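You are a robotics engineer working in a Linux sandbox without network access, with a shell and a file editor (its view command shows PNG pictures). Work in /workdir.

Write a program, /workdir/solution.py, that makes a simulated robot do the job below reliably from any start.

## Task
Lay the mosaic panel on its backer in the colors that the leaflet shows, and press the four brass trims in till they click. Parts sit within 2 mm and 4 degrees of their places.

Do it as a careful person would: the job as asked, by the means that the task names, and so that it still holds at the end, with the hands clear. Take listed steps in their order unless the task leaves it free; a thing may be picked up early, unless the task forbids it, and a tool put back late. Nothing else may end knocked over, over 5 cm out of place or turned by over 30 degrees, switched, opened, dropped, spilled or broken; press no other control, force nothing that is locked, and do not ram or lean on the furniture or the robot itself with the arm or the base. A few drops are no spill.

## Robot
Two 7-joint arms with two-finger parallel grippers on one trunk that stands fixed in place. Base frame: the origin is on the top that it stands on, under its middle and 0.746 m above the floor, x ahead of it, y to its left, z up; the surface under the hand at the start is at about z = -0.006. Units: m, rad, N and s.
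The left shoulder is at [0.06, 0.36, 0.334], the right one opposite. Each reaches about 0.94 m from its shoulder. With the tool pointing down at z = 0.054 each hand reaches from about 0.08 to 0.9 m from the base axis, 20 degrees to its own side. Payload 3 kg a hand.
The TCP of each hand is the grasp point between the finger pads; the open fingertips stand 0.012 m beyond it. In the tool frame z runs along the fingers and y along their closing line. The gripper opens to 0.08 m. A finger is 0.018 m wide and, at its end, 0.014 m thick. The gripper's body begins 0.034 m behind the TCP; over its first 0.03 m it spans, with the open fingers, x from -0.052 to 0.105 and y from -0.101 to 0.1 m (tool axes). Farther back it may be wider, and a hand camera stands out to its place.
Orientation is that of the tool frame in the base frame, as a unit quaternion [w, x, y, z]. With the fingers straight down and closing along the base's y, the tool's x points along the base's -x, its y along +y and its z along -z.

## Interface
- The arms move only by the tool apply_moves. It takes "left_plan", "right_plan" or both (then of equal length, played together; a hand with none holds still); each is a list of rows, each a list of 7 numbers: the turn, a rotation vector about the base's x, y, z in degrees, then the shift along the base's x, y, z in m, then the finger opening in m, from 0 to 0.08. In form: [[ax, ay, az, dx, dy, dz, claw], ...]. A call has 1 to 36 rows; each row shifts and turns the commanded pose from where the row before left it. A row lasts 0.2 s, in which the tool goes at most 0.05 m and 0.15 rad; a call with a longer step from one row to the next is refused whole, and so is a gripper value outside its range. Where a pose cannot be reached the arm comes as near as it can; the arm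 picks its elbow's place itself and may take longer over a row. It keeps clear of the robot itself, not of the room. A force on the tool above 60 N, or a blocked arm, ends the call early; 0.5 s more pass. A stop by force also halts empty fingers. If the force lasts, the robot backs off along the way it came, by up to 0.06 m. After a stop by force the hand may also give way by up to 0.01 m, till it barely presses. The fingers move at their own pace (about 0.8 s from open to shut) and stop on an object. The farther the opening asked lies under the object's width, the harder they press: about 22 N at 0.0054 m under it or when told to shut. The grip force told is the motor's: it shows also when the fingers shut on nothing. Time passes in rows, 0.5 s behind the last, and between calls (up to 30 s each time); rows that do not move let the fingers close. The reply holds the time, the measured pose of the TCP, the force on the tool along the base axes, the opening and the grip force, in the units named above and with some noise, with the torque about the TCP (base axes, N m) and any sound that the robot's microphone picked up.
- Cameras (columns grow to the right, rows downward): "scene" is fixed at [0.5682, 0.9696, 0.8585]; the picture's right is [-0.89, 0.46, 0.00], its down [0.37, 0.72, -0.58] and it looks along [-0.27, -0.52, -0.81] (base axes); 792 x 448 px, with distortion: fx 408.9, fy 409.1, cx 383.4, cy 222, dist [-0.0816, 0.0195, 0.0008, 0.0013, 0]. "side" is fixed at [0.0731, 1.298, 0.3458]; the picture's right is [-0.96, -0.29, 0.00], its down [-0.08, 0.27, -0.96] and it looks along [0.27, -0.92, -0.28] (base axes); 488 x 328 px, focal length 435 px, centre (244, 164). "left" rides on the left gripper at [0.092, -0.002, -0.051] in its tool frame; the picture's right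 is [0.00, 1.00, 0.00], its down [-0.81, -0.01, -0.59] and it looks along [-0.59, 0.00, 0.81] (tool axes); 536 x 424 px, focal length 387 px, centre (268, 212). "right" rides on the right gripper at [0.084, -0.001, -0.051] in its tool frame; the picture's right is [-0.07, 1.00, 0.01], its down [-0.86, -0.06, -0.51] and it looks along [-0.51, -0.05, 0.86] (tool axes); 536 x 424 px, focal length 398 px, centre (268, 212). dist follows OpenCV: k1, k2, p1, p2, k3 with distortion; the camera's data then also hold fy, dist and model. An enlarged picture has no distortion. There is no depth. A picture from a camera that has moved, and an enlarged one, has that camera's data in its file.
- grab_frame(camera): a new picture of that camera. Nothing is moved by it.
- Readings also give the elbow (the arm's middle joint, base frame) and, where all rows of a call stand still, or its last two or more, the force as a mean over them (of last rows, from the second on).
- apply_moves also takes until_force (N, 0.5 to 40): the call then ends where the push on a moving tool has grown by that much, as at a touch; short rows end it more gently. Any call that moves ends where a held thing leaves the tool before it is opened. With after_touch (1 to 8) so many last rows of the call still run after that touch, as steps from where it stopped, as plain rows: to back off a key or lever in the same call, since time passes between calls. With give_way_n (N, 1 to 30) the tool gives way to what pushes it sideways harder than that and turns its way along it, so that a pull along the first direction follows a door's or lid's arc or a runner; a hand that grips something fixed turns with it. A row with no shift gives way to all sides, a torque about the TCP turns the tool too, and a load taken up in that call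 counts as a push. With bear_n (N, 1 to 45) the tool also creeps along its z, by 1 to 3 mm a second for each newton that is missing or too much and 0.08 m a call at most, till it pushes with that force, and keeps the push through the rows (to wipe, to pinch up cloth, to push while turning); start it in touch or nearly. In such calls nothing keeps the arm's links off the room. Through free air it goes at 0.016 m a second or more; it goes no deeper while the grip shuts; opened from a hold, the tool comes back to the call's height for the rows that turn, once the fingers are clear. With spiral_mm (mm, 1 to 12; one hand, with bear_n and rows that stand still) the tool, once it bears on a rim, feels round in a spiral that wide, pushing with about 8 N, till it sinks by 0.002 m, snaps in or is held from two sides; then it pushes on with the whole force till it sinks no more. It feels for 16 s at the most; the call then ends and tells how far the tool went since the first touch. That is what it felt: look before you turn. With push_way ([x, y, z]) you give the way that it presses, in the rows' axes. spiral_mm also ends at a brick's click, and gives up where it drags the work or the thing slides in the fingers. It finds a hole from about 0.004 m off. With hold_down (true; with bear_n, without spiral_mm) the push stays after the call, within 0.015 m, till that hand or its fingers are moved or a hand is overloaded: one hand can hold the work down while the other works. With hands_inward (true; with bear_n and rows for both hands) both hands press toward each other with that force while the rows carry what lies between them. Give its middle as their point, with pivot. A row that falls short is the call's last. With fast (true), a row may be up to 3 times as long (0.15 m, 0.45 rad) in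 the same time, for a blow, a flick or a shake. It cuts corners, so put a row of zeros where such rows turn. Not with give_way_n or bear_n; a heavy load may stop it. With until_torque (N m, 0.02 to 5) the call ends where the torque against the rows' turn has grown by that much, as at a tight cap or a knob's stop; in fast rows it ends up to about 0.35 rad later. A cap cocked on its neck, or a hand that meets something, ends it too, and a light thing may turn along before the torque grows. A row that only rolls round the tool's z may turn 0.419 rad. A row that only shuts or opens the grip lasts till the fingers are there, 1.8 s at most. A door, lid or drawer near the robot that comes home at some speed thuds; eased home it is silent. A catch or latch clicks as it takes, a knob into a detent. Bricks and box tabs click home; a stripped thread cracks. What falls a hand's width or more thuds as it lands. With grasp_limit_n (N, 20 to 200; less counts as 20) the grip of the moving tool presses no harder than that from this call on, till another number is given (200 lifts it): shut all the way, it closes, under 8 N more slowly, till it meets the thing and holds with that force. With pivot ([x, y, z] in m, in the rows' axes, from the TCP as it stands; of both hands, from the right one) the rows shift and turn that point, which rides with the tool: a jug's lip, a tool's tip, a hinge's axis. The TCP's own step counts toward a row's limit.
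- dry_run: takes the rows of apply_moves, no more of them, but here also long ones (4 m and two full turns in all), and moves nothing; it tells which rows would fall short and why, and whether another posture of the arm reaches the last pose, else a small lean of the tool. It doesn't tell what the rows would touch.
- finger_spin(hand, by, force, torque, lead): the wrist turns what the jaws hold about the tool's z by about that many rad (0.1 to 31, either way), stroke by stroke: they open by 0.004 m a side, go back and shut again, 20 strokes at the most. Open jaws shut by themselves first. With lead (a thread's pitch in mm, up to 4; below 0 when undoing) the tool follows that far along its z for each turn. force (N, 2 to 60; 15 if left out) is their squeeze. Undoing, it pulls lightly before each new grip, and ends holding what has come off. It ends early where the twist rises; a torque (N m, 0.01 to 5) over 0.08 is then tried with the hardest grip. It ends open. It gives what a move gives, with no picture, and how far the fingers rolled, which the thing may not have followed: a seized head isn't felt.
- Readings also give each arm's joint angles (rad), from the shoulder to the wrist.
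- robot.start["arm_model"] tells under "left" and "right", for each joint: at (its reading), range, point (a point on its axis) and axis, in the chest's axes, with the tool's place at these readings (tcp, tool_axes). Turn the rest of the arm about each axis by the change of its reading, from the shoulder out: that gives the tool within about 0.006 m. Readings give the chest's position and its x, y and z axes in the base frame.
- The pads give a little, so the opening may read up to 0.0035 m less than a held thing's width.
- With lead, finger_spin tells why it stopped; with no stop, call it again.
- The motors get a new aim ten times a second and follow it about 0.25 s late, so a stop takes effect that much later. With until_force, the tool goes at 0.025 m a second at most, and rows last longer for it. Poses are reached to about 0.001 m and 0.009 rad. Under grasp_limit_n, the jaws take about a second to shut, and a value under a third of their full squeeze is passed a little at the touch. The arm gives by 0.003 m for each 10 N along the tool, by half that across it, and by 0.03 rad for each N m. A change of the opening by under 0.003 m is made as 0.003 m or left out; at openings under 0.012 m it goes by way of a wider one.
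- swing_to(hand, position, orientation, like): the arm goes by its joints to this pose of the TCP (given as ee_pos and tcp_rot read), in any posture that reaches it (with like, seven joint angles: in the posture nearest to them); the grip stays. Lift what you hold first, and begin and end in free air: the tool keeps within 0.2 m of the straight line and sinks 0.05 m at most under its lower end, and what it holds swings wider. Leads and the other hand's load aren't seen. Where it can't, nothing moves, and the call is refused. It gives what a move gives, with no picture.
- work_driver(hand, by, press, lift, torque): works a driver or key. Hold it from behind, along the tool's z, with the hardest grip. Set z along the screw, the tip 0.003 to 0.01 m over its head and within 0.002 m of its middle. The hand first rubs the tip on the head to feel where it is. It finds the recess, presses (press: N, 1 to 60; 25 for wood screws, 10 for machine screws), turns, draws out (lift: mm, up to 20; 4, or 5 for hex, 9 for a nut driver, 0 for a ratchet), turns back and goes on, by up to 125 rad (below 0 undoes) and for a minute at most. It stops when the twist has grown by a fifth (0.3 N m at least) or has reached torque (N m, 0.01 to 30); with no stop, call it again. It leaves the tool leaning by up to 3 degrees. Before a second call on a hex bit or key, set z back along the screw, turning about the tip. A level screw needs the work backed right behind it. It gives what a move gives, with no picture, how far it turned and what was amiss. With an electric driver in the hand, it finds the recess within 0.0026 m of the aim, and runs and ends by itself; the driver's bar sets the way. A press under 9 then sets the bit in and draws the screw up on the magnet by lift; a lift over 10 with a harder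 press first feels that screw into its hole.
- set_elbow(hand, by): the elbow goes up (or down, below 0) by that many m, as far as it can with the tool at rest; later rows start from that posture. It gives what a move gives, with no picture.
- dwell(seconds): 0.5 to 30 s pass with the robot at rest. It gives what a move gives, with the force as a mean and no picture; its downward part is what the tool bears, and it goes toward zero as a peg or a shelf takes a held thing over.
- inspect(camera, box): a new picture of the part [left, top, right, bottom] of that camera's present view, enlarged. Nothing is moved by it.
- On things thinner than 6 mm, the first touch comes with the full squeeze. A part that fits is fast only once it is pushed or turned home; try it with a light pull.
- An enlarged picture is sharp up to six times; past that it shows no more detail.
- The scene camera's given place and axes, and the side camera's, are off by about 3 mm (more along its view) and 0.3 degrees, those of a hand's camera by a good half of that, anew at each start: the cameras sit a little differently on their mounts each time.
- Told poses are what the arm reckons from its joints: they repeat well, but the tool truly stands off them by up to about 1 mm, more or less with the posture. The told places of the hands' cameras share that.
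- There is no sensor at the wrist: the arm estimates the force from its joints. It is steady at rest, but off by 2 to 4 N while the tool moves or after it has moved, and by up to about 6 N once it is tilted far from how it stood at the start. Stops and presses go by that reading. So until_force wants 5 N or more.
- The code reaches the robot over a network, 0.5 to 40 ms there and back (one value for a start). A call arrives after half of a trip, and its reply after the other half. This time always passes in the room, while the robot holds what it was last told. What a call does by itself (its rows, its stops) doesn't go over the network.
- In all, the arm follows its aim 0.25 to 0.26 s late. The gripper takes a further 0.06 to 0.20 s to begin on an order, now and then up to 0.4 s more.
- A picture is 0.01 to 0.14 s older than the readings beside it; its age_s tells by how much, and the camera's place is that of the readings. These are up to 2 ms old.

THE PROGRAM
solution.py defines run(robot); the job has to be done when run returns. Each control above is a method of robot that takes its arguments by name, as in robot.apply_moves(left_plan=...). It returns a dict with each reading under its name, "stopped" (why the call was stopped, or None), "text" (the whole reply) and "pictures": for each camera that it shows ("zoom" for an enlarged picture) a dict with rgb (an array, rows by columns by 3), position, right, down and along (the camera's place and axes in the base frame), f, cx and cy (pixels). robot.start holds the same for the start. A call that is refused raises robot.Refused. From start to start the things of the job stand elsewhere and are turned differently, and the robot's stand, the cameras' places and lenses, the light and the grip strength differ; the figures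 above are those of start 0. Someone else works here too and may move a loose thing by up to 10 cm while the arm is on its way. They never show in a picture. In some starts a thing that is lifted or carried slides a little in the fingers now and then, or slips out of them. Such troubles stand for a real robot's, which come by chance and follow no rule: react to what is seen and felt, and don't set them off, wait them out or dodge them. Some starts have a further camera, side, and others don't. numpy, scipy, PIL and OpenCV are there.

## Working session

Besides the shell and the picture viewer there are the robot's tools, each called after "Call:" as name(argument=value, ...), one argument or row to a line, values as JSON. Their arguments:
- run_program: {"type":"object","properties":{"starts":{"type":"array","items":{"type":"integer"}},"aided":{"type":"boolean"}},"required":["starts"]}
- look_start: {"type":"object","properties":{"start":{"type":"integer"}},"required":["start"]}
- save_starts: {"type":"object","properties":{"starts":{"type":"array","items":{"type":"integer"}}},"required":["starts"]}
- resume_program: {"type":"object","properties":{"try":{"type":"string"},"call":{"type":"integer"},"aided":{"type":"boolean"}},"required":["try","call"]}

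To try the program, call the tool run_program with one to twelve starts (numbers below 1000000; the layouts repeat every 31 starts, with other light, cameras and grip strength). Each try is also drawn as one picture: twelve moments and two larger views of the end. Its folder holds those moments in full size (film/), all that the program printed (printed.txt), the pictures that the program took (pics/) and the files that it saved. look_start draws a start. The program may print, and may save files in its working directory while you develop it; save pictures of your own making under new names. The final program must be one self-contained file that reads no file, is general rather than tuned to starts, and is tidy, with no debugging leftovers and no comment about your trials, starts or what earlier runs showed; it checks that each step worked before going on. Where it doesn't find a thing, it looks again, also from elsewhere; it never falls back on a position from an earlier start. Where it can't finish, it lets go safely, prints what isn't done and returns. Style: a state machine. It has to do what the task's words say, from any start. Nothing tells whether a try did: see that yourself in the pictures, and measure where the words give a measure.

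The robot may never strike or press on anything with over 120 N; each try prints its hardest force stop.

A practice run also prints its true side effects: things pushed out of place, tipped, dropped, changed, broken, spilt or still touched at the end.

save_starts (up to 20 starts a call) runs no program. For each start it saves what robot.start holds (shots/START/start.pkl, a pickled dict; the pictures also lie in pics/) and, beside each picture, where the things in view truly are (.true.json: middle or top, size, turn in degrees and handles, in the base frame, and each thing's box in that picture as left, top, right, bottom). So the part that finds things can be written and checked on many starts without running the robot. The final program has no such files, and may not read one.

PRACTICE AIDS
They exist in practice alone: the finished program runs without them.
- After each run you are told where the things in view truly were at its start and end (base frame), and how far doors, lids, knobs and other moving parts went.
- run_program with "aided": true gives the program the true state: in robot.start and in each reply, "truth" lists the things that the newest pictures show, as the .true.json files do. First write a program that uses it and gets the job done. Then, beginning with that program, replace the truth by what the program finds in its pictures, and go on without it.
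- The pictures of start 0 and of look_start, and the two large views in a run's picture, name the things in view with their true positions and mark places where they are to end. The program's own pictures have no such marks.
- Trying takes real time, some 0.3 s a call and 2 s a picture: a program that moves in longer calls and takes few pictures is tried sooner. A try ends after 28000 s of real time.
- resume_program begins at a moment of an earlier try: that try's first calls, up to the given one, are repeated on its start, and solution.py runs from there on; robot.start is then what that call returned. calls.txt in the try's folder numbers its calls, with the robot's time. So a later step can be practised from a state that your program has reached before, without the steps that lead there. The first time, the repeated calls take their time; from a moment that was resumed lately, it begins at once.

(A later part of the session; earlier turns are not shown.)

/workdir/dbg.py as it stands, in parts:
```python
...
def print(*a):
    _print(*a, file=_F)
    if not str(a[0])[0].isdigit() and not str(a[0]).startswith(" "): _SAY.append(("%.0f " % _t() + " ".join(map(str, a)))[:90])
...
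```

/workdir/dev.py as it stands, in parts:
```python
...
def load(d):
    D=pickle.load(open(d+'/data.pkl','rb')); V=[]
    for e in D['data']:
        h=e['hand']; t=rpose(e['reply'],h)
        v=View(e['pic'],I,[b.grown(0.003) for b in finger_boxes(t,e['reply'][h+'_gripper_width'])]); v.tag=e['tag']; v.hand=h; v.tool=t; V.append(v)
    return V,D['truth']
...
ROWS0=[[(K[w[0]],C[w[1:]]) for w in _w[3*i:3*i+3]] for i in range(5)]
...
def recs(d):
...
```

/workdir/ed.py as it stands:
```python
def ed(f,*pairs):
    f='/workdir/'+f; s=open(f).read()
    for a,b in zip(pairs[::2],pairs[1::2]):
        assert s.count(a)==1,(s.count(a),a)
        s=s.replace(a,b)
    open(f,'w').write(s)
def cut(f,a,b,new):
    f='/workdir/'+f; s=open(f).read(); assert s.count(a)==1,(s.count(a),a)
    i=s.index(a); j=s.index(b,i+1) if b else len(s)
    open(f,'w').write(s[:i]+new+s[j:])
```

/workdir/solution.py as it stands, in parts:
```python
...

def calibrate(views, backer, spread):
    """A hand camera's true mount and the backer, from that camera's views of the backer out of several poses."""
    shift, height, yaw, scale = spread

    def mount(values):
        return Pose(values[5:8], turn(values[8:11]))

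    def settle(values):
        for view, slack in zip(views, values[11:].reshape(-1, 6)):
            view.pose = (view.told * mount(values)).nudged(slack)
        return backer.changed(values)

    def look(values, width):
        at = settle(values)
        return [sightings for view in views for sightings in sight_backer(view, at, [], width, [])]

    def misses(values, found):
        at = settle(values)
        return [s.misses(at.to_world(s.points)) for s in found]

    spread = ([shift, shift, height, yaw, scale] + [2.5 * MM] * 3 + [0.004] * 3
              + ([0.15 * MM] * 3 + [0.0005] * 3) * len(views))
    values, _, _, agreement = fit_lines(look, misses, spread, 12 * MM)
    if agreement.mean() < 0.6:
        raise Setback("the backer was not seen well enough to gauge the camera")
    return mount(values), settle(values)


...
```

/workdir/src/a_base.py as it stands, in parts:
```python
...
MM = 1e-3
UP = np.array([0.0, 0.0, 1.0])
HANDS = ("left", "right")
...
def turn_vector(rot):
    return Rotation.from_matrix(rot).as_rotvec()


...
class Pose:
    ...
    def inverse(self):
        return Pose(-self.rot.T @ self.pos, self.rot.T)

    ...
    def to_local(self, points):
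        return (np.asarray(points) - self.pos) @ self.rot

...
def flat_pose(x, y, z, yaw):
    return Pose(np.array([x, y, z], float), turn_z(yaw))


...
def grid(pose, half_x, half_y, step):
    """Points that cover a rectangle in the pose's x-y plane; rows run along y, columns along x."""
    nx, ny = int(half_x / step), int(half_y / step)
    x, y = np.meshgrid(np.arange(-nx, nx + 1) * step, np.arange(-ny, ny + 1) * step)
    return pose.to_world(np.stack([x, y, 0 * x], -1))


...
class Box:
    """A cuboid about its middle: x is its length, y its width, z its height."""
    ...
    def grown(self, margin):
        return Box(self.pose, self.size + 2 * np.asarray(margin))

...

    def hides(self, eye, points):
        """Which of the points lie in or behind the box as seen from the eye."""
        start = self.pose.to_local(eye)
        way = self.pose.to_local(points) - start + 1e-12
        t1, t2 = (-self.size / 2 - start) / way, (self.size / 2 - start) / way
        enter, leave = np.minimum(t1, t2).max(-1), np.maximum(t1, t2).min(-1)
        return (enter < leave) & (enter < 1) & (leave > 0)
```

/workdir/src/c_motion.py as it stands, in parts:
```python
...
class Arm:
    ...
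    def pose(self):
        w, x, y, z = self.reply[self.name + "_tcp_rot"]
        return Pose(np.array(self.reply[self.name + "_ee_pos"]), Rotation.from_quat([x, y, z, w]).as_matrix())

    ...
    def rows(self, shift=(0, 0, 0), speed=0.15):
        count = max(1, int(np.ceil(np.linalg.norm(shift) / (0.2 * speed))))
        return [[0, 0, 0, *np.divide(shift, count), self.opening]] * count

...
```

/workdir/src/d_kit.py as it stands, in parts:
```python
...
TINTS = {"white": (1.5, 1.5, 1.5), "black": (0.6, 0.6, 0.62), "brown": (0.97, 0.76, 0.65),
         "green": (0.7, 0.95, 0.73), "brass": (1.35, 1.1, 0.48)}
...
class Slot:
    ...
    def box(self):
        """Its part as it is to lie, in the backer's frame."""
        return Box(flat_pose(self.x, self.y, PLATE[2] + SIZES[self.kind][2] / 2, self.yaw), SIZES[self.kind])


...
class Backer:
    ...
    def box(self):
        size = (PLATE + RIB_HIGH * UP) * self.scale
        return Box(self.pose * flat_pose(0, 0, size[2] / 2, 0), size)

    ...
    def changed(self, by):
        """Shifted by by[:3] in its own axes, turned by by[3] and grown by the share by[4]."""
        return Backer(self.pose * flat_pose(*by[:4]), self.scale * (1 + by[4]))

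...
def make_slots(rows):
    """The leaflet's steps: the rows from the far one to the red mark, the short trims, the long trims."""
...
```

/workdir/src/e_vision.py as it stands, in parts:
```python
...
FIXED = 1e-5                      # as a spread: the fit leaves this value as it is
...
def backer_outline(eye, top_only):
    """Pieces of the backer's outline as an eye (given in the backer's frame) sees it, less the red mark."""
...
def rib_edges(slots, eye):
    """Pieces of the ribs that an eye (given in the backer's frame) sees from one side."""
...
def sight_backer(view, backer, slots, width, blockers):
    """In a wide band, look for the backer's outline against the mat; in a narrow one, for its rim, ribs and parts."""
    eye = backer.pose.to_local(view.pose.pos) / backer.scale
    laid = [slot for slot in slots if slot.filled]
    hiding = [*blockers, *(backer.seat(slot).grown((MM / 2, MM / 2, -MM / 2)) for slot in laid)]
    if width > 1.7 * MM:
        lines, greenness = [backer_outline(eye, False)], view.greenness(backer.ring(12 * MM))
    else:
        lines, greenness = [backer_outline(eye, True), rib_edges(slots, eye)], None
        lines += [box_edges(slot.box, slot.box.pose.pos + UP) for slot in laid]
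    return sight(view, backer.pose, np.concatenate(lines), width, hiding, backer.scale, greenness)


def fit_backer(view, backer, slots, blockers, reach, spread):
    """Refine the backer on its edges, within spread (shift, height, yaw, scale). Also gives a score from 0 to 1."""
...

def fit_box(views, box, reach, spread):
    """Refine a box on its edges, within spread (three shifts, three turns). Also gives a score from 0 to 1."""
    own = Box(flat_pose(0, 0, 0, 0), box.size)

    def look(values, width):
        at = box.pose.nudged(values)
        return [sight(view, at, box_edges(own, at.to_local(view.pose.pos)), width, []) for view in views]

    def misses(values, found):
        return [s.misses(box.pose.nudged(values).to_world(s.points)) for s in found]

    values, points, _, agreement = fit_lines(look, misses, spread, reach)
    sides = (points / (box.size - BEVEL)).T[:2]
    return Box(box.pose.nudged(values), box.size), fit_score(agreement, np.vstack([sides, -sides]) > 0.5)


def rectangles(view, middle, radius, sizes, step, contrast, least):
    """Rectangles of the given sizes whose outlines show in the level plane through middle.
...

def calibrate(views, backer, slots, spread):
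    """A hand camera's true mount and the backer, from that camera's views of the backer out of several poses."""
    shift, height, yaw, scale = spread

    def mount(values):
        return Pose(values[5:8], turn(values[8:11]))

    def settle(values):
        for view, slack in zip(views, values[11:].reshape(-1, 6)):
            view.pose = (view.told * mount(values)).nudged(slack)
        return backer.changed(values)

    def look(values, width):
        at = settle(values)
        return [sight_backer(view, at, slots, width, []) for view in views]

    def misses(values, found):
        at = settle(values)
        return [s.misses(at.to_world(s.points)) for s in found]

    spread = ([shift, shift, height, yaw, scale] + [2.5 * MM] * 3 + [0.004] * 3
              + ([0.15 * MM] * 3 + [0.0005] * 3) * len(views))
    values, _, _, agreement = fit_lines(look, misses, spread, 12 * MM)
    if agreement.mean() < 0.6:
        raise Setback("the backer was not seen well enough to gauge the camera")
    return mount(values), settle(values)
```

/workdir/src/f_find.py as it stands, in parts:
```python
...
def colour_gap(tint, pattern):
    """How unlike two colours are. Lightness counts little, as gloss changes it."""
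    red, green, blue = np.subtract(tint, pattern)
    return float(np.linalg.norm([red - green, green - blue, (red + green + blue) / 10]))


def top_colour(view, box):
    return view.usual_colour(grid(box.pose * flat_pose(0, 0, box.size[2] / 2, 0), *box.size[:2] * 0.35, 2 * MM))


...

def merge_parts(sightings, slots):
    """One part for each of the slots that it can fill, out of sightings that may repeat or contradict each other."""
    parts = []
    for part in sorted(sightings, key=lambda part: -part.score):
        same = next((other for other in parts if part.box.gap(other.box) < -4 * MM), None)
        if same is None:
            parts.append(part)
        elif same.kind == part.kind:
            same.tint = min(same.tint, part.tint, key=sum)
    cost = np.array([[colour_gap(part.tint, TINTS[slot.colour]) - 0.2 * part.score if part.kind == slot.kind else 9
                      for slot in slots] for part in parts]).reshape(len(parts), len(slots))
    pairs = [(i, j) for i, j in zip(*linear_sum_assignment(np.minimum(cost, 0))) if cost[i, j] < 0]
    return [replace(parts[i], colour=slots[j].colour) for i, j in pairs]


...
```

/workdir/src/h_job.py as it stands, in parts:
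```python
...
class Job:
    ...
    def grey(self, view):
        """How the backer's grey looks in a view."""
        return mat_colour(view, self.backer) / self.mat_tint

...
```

```bash
cd /workdir && cat > t37.py <<'E'
from dev import *
r=np.random.default_rng(0)
for d in sys.argv[1:]:
    V=recs(d)
    for v in V:
        t=[t for t in v.truth if 'backer' in t['name']]
        if not t or not v.backer: continue
        track=v.state in('survey','drag') and abs(np.linalg.norm(v.told.pos-v.backer.box.pose.pos)-0.3626)<0.004
        if not(track or v.state=='place'): continue
        true=np.array(t[0]['centre']); 
        bl=[Box(v.tool*v.load.pose,v.load.size).grown(MM*np.array([4,1.5,1.5]))] if v.load else []
        b0=Backer(flat_pose(*true[:2],v.backer.pose.pos[2],v.backer.pose.yaw),v.backer.scale)
        b1,s1=fit_backer(v,b0,v.slots,bl,1.6*MM,(1.5*MM,FIXED if track else MM,.005,FIXED))
        out=[]
        for reach,err in ((1.6,1.2),(1.6,3),(4,3),(12,9)):
            bad=[]
            for k in range(4):
                a=r.uniform(0,6.3); g=b1.changed([err*MM*np.cos(a),err*MM*np.sin(a),0,r.normal(0,err*0.002),0])
                b,s=fit_backer(v,g,v.slots,bl,reach*MM,(reach*MM,FIXED if track else MM,3*reach*MM,FIXED))
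                if np.linalg.norm((b.pose.pos-b1.pose.pos)[:2])>0.8*MM: bad.append(round(s,2))
            out.append(bad)
        if any(out[:1]+out[2:]) or s1<0.8 or max(out[1],default=0)>0.65: print(d[-1],v.n,v.hand[0],'T' if track else 'P',sum(s.filled for s in v.slots),'%.2f'%s1,((b1.pose.pos-b0.pose.pos)/MM).round(1),out)
E
(OMP_NUM_THREADS=1 python t37.py 027_start2 027_start0 027_start5 > o1.txt & OMP_NUM_THREADS=1 python t37.py 027_start3 027_start1 027_start4 > o2.txt; wait; cat o1.txt o2.txt )
```

```text
2 83 l T 0 0.91 [ 0.6 -0.4 -0. ] [[], [0.6, 0.6, 0.68, 0.54], [], []]
0 29 l P 0 0.92 [-0.1  0.1  0.3] [[], [0.54, 0.65, 0.78, 0.75], [0.79, 0.75, 0.75], [0.5, 0.5, 0.5, 0.48]]
0 31 l P 1 0.83 [-0.1  0.   0.3] [[], [0.68, 0.49, 0.47, 0.68], [], []]
0 33 l P 2 0.93 [-0.  -0.1  0.3] [[], [0.59, 0.79, 0.8, 0.69], [], [0.63, 0.56]]
0 35 l P 3 0.92 [-0.1 -0.4  0.3] [[], [0.58, 0.74, 0.62, 0.69], [], []]
0 40 l P 4 0.88 [-0.1  0.   0.3] [[], [0.46, 0.65, 0.65, 0.5], [0.65], [0.51, 0.53, 0.46]]
0 43 r P 5 0.66 [-0.2 -1.1  2. ] [[], [0.66, 0.82, 0.52, 0.82], [0.43, 0.82, 0.82, 0.82], [0.37, 0.82, 0.37, 0.37]]
5 16 r T 0 0.71 [1.4 1.  0. ] [[], [0.47, 0.51, 0.48, 0.36], [], []]
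5 26 l P 0 0.93 [-0.4 -0.3 -0.1] [[], [0.72, 0.54, 0.6, 0.62], [], []]
5 28 l P 1 0.92 [-0.   0.5 -0.1] [[], [0.6, 0.54, 0.61, 0.58], [0.68, 0.81], [0.44, 0.72, 0.51]]
5 30 r P 2 0.57 [ 0.6 -1.4  0.6] [[0.77, 0.88, 0.77, 0.77], [0.77, 0.77, 0.56, 0.57], [0.81, 0.86, 0.86, 0.82], [0.8, 0.81, 0.82, 0.82]]
5 32 r P 3 0.91 [0.9 1.2 0.6] [[], [0.56, 0.6, 0.73, 0.55], [], []]
5 42 l P 4 0.93 [-0.5 -0.1 -0.1] [[], [0.79, 0.77, 0.6, 0.77], [], []]
5 46 l P 5 0.93 [-0.6 -0.  -0.1] [[], [0.69, 0.64, 0.63, 0.64], [0.61], [0.69, 0.59, 0.71, 0.68]]
5 48 l P 6 0.92 [-0.6  0.4  0.2] [[], [0.59, 0.42, 0.59, 0.59], [0.62, 0.49, 0.55], [0.56, 0.62, 0.47]]
5 50 l P 7 0.94 [-0.5  0.  -0. ] [[0.59], [0.53, 0.58, 0.54, 0.81], [], []]
5 52 l P 8 0.85 [-0.5 -0.  -0.1] [[], [0.55, 0.65, 0.43, 0.54], [0.61, 0.58, 0.56], [0.41, 0.4, 0.39, 0.45]]
5 56 l P 10 0.87 [-0.5  0.1  0.1] [[], [0.38, 0.44, 0.43, 0.57], [0.5, 0.52], [0.42, 0.58, 0.41, 0.42]]
5 58 r P 11 0.58 [-0.2 -1.3  1. ] [[0.92, 0.92], [0.92, 0.92, 0.61, 0.62], [0.92, 0.92, 0.92, 0.92], [0.92, 0.92, 0.5, 0.92]]
5 60 l P 12 0.92 [-0.3 -0.1  0.1] [[], [0.68, 0.49, 0.63, 0.6], [], []]
5 70 r P 13 0.73 [-0.3  0.2  1.3] [[0.88, 0.88, 0.87, 0.88], [0.64, 0.73, 0.63, 0.73], [0.88, 0.88, 0.88, 0.88], [0.52, 0.88, 0.88, 0.88]]
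5 74 l P 14 0.88 [-0.5  0.3 -0.1] [[], [0.58, 0.51, 0.57, 0.58], [], [0.45]]
5 76 l P 15 0.89 [-0.2  0.3  0. ] [[], [0.48, 0.28, 0.51, 0.47], [0.47, 0.47], [0.28, 0.26]]
5 79 l P 16 0.92 [-0.3  0.5 -0.2] [[], [0.34, 0.63, 0.58, 0.48], [0.58], [0.27, 0.43, 0.27, 0.27]]
5 81 l P 17 0.86 [-0.2  0.7  0. ] [[], [0.47, 0.46, 0.45, 0.45], [0.25, 0.64, 0.63, 0.5], [0.33, 0.32, 0.18, 0.43]]
3 73 l T 0 0.85 [-0.2 -0.6 -0. ] [[], [0.68, 0.59, 0.59, 0.6], [], []]
3 81 l T 0 0.88 [ 0.3 -0.3 -0. ] [[], [0.73, 0.71, 0.71, 0.53], [], []]
3 82 l T 0 0.86 [ 0.3 -0.2 -0. ] [[], [0.73, 0.72, 0.61, 0.69], [], []]
3 84 l P 0 0.92 [0.2 0.  0.5] [[0.69], [0.69, 0.64, 0.64, 0.49], [], []]
3 86 l P 1 0.92 [-0.2  0.1  0.1] [[], [0.6, 0.66, 0.67, 0.6], [], [0.63, 0.62, 0.64]]
3 88 l P 2 0.86 [ 0.2 -0.1  0.1] [[], [0.37, 0.6, 0.61, 0.53], [0.63, 0.62], [0.61, 0.48, 0.53, 0.62]]
3 90 l P 3 0.94 [-1.   0.   0.2] [[], [0.63, 0.67, 0.51, 0.67], [], []]
3 92 l P 4 0.89 [-0.9  0.3  0.1] [[], [0.71, 0.47, 0.55, 0.71], [0.47, 0.66, 0.67, 0.66], [0.41, 0.37, 0.44, 0.46]]
3 97 l P 5 0.88 [-0.8  0.1  0.1] [[], [0.43, 0.59, 0.59, 0.76], [], []]
3 99 l P 6 0.86 [-0.7  0.4  0. ] [[], [0.48, 0.63, 0.47, 0.68], [0.46, 0.55, 0.63, 0.45], [0.26, 0.31, 0.32, 0.29]]
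3 103 l P 8 0.90 [-0.8  0.5  0.1] [[], [0.54, 0.56, 0.61, 0.56], [], [0.29, 0.37, 0.28, 0.29]]
3 105 l P 9 0.94 [-0.4 -0.   0.1] [[], [0.5, 0.51, 0.55, 0.59], [0.46, 0.47, 0.48, 0.46], [0.6, 0.23, 0.35, 0.23]]
3 108 r P 10 0.59 [ 0.1 -0.8  1.1] [[], [0.47, 0.49, 0.44, 0.5], [], []]
1 16 l T 0 0.88 [ 0.2 -0.2  0. ] [[], [0.61, 0.62, 0.64, 0.73], [], []]
1 24 l T 0 0.91 [ 0.4 -0.5 -0. ] [[], [0.74, 0.67, 0.54, 0.67], [], []]
1 25 l T 0 0.91 [-0.5 -0.4 -0. ] [[], [0.73, 0.68, 0.53, 0.58], [], []]
1 27 l P 0 0.91 [-0.7 -0.6  0.1] [[], [0.56, 0.57, 0.62, 0.57], [0.56, 0.5, 0.8, 0.61], [0.29, 0.71, 0.29, 0.51]]
1 29 r P 1 0.93 [ 0.2 -0.4 -0.2] [[], [0.72, 0.8, 0.81, 0.71], [], []]
1 31 r P 2 0.92 [ 0.2  0.4 -0. ] [[], [0.54, 0.6, 0.56, 0.53], [0.72, 0.72], [0.46, 0.56]]
1 33 r P 3 0.89 [ 0.2  0.2 -0.3] [[], [0.64, 0.75, 0.75, 0.75], [], []]
1 37 l P 4 0.89 [ 0.2 -0.3  0.4] [[], [0.66, 0.59, 0.65, 0.56], [0.59, 0.61, 0.39, 0.39], [0.22, 0.37, 0.49, 0.24]]
1 49 l P 6 0.89 [-0.4  0.3  0.1] [[], [0.6, 0.55, 0.65, 0.62], [], [0.49]]
1 51 r P 7 0.85 [ 0.1  0.1 -0. ] [[], [0.56, 0.64, 0.46, 0.56], [0.62, 0.56], [0.57, 0.41, 0.39, 0.41]]
1 53 r P 8 0.92 [ 0.2  0.1 -0.2] [[], [0.53, 0.63, 0.62, 0.68], [], []]
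1 57 l P 10 0.90 [-0.5  0.5  0.2] [[], [0.61, 0.51, 0.61, 0.56], [0.52, 0.67, 0.4], [0.62, 0.61, 0.61, 0.62]]
1 59 r P 11 0.89 [ 0.3 -0.2  0.1] [[0.64], [0.52, 0.65, 0.5, 0.57], [0.63, 0.35, 0.49, 0.38], [0.26, 0.25, 0.35, 0.28]]
1 61 l P 12 0.94 [0.  0.9 0.5] [[], [0.6, 0.49, 0.83, 0.4], [0.42, 0.8, 0.83], [0.26, 0.68, 0.45, 0.28]]
1 64 l P 13 0.91 [0.1 0.5 0.2] [[], [0.47, 0.69, 0.69, 0.55], [], [0.39]]
1 67 l P 14 0.94 [ 0.3 -0.2  0.2] [[], [0.46, 0.5, 0.47, 0.49], [0.53, 0.5, 0.49], [0.21, 0.64, 0.5, 0.22]]
1 96 r P 15 0.90 [-0.3  0.7 -0.4] [[], [0.69, 0.65, 0.5, 0.69], [0.58, 0.49], [0.35, 0.28]]
1 99 r P 16 0.84 [-0.1 -0.2  0.1] [[], [0.57, 0.3, 0.49, 0.51], [0.49, 0.51], [0.27, 0.28]]
1 101 l P 17 0.87 [0.3 0.1 0.4] [[], [0.61, 0.58, 0.52], [0.61, 0.62, 0.6], [0.25, 0.36, 0.35, 0.25]]
4 16 l T 0 0.87 [-0.3  1.1  0. ] [[], [0.68, 0.43, 0.7, 0.48], [], []]
4 24 r P 0 0.88 [0.3 0.7 0.3] [[], [0.8, 0.8, 0.8, 0.64], [], []]
4 97 r P 1 0.71 [ 0.2  0.7 -0. ] [[], [0.52, 0.51, 0.47, 0.5], [], [0.41, 0.49, 0.53]]
```

```bash
cd /workdir && cat > t38.py <<'E'
from dev import *
def multi(v,b0,bl):
    return max((fit_backer(v,b0.changed([x,y,0,0,0]),v.slots,bl,1.6*MM,(2*MM,2*MM,.005,FIXED)) for x in (0,-.0024,.0024) for y in (0,-.0024,.0024)),key=lambda r:r[1])
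for d in sys.argv[1:]:
    V=recs(d)
    last=max(v.n for v in V if v.state=='gauge'); G=[]
    for v in V[last::-1]:
        if v.state!='gauge': break
        G.insert(0,v)
    B=V[last+1].backer
    for h in HANDS:
        g=[v for v in G if v.hand==h]; P=[v for v in V if v.state=='place' and v.hand==h][:5]
        if not g or not P: continue
        old=P[0].told.inverse()*P[0].pose
        for name,slots in (('old',None),('rows',[]),('ribs',make_slots(ROWS0))):
            t=time.time()
            try: m,b=(old,B) if slots is None else calibrate(g,B,slots,(0.02, 0.3 * MM, 0.05, 0.03) if h==G[0].hand else (0.7 * MM, 0.5 * MM, 0.003, 0.001))
            except Setback as e: print(e); continue
            t=time.time()-t; rows=[]
            for v in P:
                v.pose=v.told*m
                true=np.array([t for t in v.truth if 'backer' in t['name']][0]['centre'])
                h0=Box(v.tool*v.load.pose,v.load.size)
                held,hs=fit_box([v],h0,6*MM,(5*MM,3*MM,2*MM,.003,.01,.01))
                b0=Backer(flat_pose(*true[:2],v.backer.pose.pos[2],v.backer.pose.yaw),b.scale)
                b1,s=multi(v,b0,[held.grown(MM)])
                rows.append([s,*(v.tool.rot.T@(held.pose.pos-h0.pose.pos)/MM)[1:],*v.tool.rot.T@(b1.pose.pos-b0.pose.pos)/MM])
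            print(d[-1],h,name,len(g),(m.pos/MM).round(1),np.degrees(turn_vector(m.rot)).round(2),'%.4f'%b.scale,'mean',np.mean(rows,0).round(2),'sd',np.std(rows,0)[3:].round(2),'%.0fs'%t)
E
(OMP_NUM_THREADS=1 python t38.py 027_start0 027_start5 > o1.txt & OMP_NUM_THREADS=1 python t38.py 027_start3 027_start1 027_start4 > o2.txt; wait; cat o1.txt o2.txt )
```

```text
0 left old 5 [1.5 2.1 1.1] [ 0.12 -0.18 -0.11] 0.9265 mean [ 0.9  -0.09 -0.72 -0.09 -0.06 -0.32] sd [0.17 0.06 0.02] 0s
0 left rows 5 [1.6 2.4 0.9] [ 0.15 -0.17 -0.13] 0.9260 mean [ 0.9  -0.04 -0.93 -0.21  0.02 -0.61] sd [0.14 0.07 0.02] 1s
0 left ribs 5 [1.5 2.7 1.4] [ 0.22 -0.16 -0.14] 0.9252 mean [ 0.9  -0.12 -0.75 -0.57 -0.01 -0.44] sd [0.11 0.07 0.02] 1s
0 right old 3 [-0.9  3.5 -0.6] [-0.17 -0.29  0.53] 0.9265 mean [ 0.9  -0.91 -0.66 -3.28 -1.55  0.24] sd [0. 0. 0.] 0s
0 right rows 3 [-0.1  4.   0.6] [-0.14 -0.39  0.47] 0.9248 mean [ 0.84 -0.36  0.02 -3.02  0.38 -1.08] sd [0. 0. 0.] 0s
0 right ribs 3 [0.1 4.2 0.4] [-0.11 -0.44  0.44] 0.9253 mean [ 0.89 -0.18 -0.25 -4.11 -0.92  0.67] sd [0. 0. 0.] 0s
5 left old 5 [ 3.8  2.3 -0.3] [ 0.01  0.15 -0.17] 0.9448 mean [ 0.92  0.08 -0.04  0.08 -0.43  0.02] sd [0.31 0.2  0.1 ] 0s
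5 left rows 5 [3.6 1.7 0.1] [-0.08  0.23 -0.4 ] 0.9415 mean [ 0.92  0.1   0.4   0.35 -0.3   0.19] sd [0.45 0.24 0.09] 1s
5 left ribs 5 [3.6 2.  0.6] [-0.01  0.22 -0.36] 0.9410 mean [ 0.92  0.06  0.66 -0.01 -0.3   0.45] sd [0.43 0.24 0.09] 1s
5 right old 5 [-2.2 -0.1  0.6] [ 0.03 -0.01 -0.11] 0.9448 mean [ 0.9   0.02 -0.24 -1.26 -0.24 -0.85] sd [0.2  0.42 0.18] 0s
5 right rows 5 [-2.1 -0.1  0.6] [ 0.03 -0.05 -0.01] 0.9444 mean [ 0.89 -0.   -0.28 -1.26 -0.29 -0.93] sd [0.29 0.44 0.17] 1s
5 right ribs 5 [-2.1  0.   0.7] [ 0.06 -0.06 -0.01] 0.9443 mean [ 0.9  -0.02 -0.23 -1.36 -0.32 -0.88] sd [0.23 0.43 0.16] 1s
3 left old 5 [0.3 2.7 1.4] [ 0.15 -0.08 -0.2 ] 1.0582 mean [ 0.9   0.12 -0.53  0.05 -0.35 -0.2 ] sd [0.1  0.51 0.15] 0s
3 left rows 5 [0.2 2.9 2.2] [ 0.21 -0.02 -0.4 ] 1.0538 mean [ 0.9   0.13  0.03 -0.36 -0.22  0.02] sd [0.27 0.7  0.16] 1s
3 left ribs 5 [0.2 3.  2.5] [ 0.23 -0.01 -0.4 ] 1.0530 mean [ 0.9   0.1   0.25 -0.58 -0.18  0.23] sd [0.3  0.71 0.15] 1s
1 left old 5 [ 1.   3.3 -0.4] [-0.06 -0.05 -0.07] 0.9858 mean [ 0.89 -0.07 -0.3  -0.16 -0.37 -0.16] sd [0.47 0.28 0.11] 0s
1 left rows 5 [ 1.   3.5 -0.6] [-0.02 -0.06 -0.15] 0.9858 mean [ 0.89  0.01 -0.47 -0.21 -0.34 -0.36] sd [0.5  0.28 0.11] 0s
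1 left ribs 5 [ 0.9  4.1 -0.1] [ 0.07 -0.01 -0.16] 0.9854 mean [ 0.89 -0.09 -0.26 -0.74 -0.37 -0.18] sd [0.5  0.29 0.11] 1s
1 right old 5 [-1.6 -0.6 -5. ] [ 0.05 -0.04  0.12] 0.9858 mean [ 0.9  -0.23  0.37 -0.09 -0.16  0.15] sd [0.24 0.06 0.11] 0s
1 right rows 5 [-1.7 -0.7 -4.7] [ 0.05  0.01 -0.03] 0.9840 mean [ 0.9  -0.18  0.72  0.07 -0.12  0.33] sd [0.34 0.17 0.12] 0s
1 right ribs 5 [-1.7 -0.2 -4.1] [0.15 0.   0.01] 0.9832 mean [ 0.9  -0.2   1.03 -0.45 -0.19  0.67] sd [0.36 0.17 0.12] 1s
4 right old 5 [-3.1  1.1 -2. ] [ 0.08  0.18 -0.14] 0.9622 mean [ 0.82  0.05 -0.29 -0.9  -0.17 -0.01] sd [0.22 0.05 0.18] 0s
4 right rows 5 [-3.1  1.7 -1.7] [ 0.15  0.2  -0.34] 0.9596 mean [ 0.85  0.17 -0.24 -1.04 -0.27 -0.22] sd [0.31 0.13 0.15] 0s
4 right ribs 5 [-3.1  1.8 -1.2] [ 0.19  0.19 -0.33] 0.9584 mean [ 0.85  0.14  0.08 -1.31 -0.39 -0.01] sd [0.37 0.12 0.16] 0s
```

```bash
cd /workdir && cat runs/027_start*/log.txt | grep -A1 -E '^ *[0-9.]+ seat' | grep touch | awk '{print $5}' | sort -n | tr '\n' ' '; echo; grep -h -B2 -A2 latch runs/027_start[15]/log.txt | cut -c1-100 | grep -v "CHOOSE\|^--"; python - <<'E'
from ed import *
ed('src/e_vision.py',"sight_backer(view, at, slots, width, [])","sight_backer(view, at, [], width, [])","def calibrate(views, backer, slots, spread):","def calibrate(views, backer, spread):",
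"""        lines, greenness = [backer_outline(eye, True), rib_edges(slots, eye)], None
""","""        lines, greenness = [backer_outline(eye, True)] + [rib_edges(slots, eye)] * bool(slots), None
""",
"def fit_box(",'''def locate_backer(view, backer, slots, blockers):
    """The best fit of the backer in a close view. Its ribs show as sheaves of lines, so several starts are tried."""
    def fit(shift):
        return fit_backer(view, backer.changed([*shift, 0, 0, 0]), slots, blockers, 1.6 * MM, (2 * MM, MM, 0.01, FIXED))

    for steps in (range(-1, 2), range(-3, 4)):
        best = max(map(fit, itertools.product(np.multiply(steps, 2.2 * MM), repeat=2)), key=lambda result: result[1])
        if best[1] > 0.84:
            break
    return best


def fit_box(''')
ed('src/a_base.py',"    def hides(self",'''    def contains(self, points):
        return np.all(np.abs(self.pose.to_local(points)) < self.size / 2, -1)

    def hides(self''')
ed('src/f_find.py',"def merge_parts(",'''def lying_shapes(view, size, middle, radius):
    """Rough boxes, with scores, for a part near a point of the table: on its bottom or side, at several heights."""
    eye = view.pose.pos
    boxes = [(shape, bottom + shape[2]) for shape in (size, size[[0, 2, 1]]) for bottom in np.arange(4) * 8 * MM]
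    nearness = [1 - top / (eye - middle)[2] for _, top in boxes]
    outlines = {key: shape / nearness[key] for key, (shape, _) in enumerate(boxes)}
    for score, key, pose in rectangles(view, middle, radius, outlines, 2 * MM, 0.12, 0.3):
        shape = boxes[key][0]
        yield score, Box(Pose(eye + nearness[key] * (pose.pos - eye) - shape[2] / 2 * UP, pose.rot), shape)


def find_stray(views, greys, size, colour, middle, radius, solids):
    """A part that may have fallen anyhow, but not into the solids, out of views from several sides: box and score."""
    def likely(box, slack):
        tints = [tint / grey for view, grey in zip(views, greys) if (tint := top_colour(view, box)) is not None]
        core = grid(box.pose, *box.size[:2] / 2 - 3 * MM, 3 * MM) - (box.size[2] / 2 - slack) * box.pose.rot[:, 2]
        return (tints and is_colour(min(tints, key=sum), colour)
                and not any(solid.contains(core).any() for solid in solids) and core[..., 2].min() > middle[2])

    guesses = sorted((guess for view in views for guess in lying_shapes(view, size, middle, radius)),
                     key=lambda guess: -guess[0])
    fits = [fit_box(views, box, 6 * MM, (5 * MM, 5 * MM, 6 * MM, 0.3, 0.01 / size[0], 0.1))
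            for box in itertools.islice((box for _, box in guesses if likely(box, 9 * MM)), 40)]
    return max((fit for fit in fits if likely(fit[0], 3 * MM)), key=lambda fit: fit[1], default=(None, 0))


def merge_parts(''',"def top_colour(",'''def is_colour(tint, colour):
    """Whether a tint is near that of a colour, and nearer to it than to the others and to the backer's grey."""
    gap = colour_gap(tint, TINTS[colour])
    return gap < 0.4 and all(gap < colour_gap(tint, other) + 0.04 for other in (*TINTS.values(), (1, 1, 1)))


def top_colour(''')
E
```

```text
3.6 3.7 3.7 3.7 3.7 3.7 3.8 3.8 3.8 3.8 3.8 3.8 3.8 3.8 3.8 3.8 3.9 3.9 3.9 3.9 3.9 3.9 3.9 3.9 4.0 4.0 4.0 4.0 4.0 4.0 4.0 4.0 4.0 4.1 4.1 4.1 4.1 4.2 4.2 4.3 4.3 4.4 4.4 4.4 4.4 4.5 
    heard snap | stopped stopped in row 12 (right hand): the force on the tool changed by as much as
    touch 23.7 over table, 5.5 over lowest
1220.9 latch
    touch 28.0 over table, 4.4 over lowest
    heard snap | stopped stopped in row 12 (right hand): the force on the tool changed by as much as
    touch 23.4 over table, 5.2 over lowest
1298.0 latch
    touch 28.1 over table, 4.5 over lowest
    heard snap | stopped stopped in row 13 (left hand): the force on the tool changed by as much as 
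    touch 23.3 over table, 5.3 over lowest
1337.0 latch
    touch 27.7 over table, 4.1 over lowest
    heard snap | stopped stopped in row 11 (left hand): the force on the tool changed by as much as 
    touch 21.9 over table, 5.1 over lowest
 990.5 latch
    touch 26.5 over table, 4.1 over lowest
    #79 fit_backer 0.96 reach 1.6 d [-0.   0.1  0.5] -0.09 deg
    touch 22.5 over table, 6.1 over lowest
1038.4 latch
    touch 27.8 over table, 5.4 over lowest
    heard snap | stopped None
    #81 fit_backer 0.74 reach 1.6 d [ 0.4 -0.  -0. ] -0.03 deg
    touch 22.9 over table, 6.4 over lowest
1066.1 latch
    touch 27.8 over table, 5.4 over lowest
    heard snap | stopped None
```

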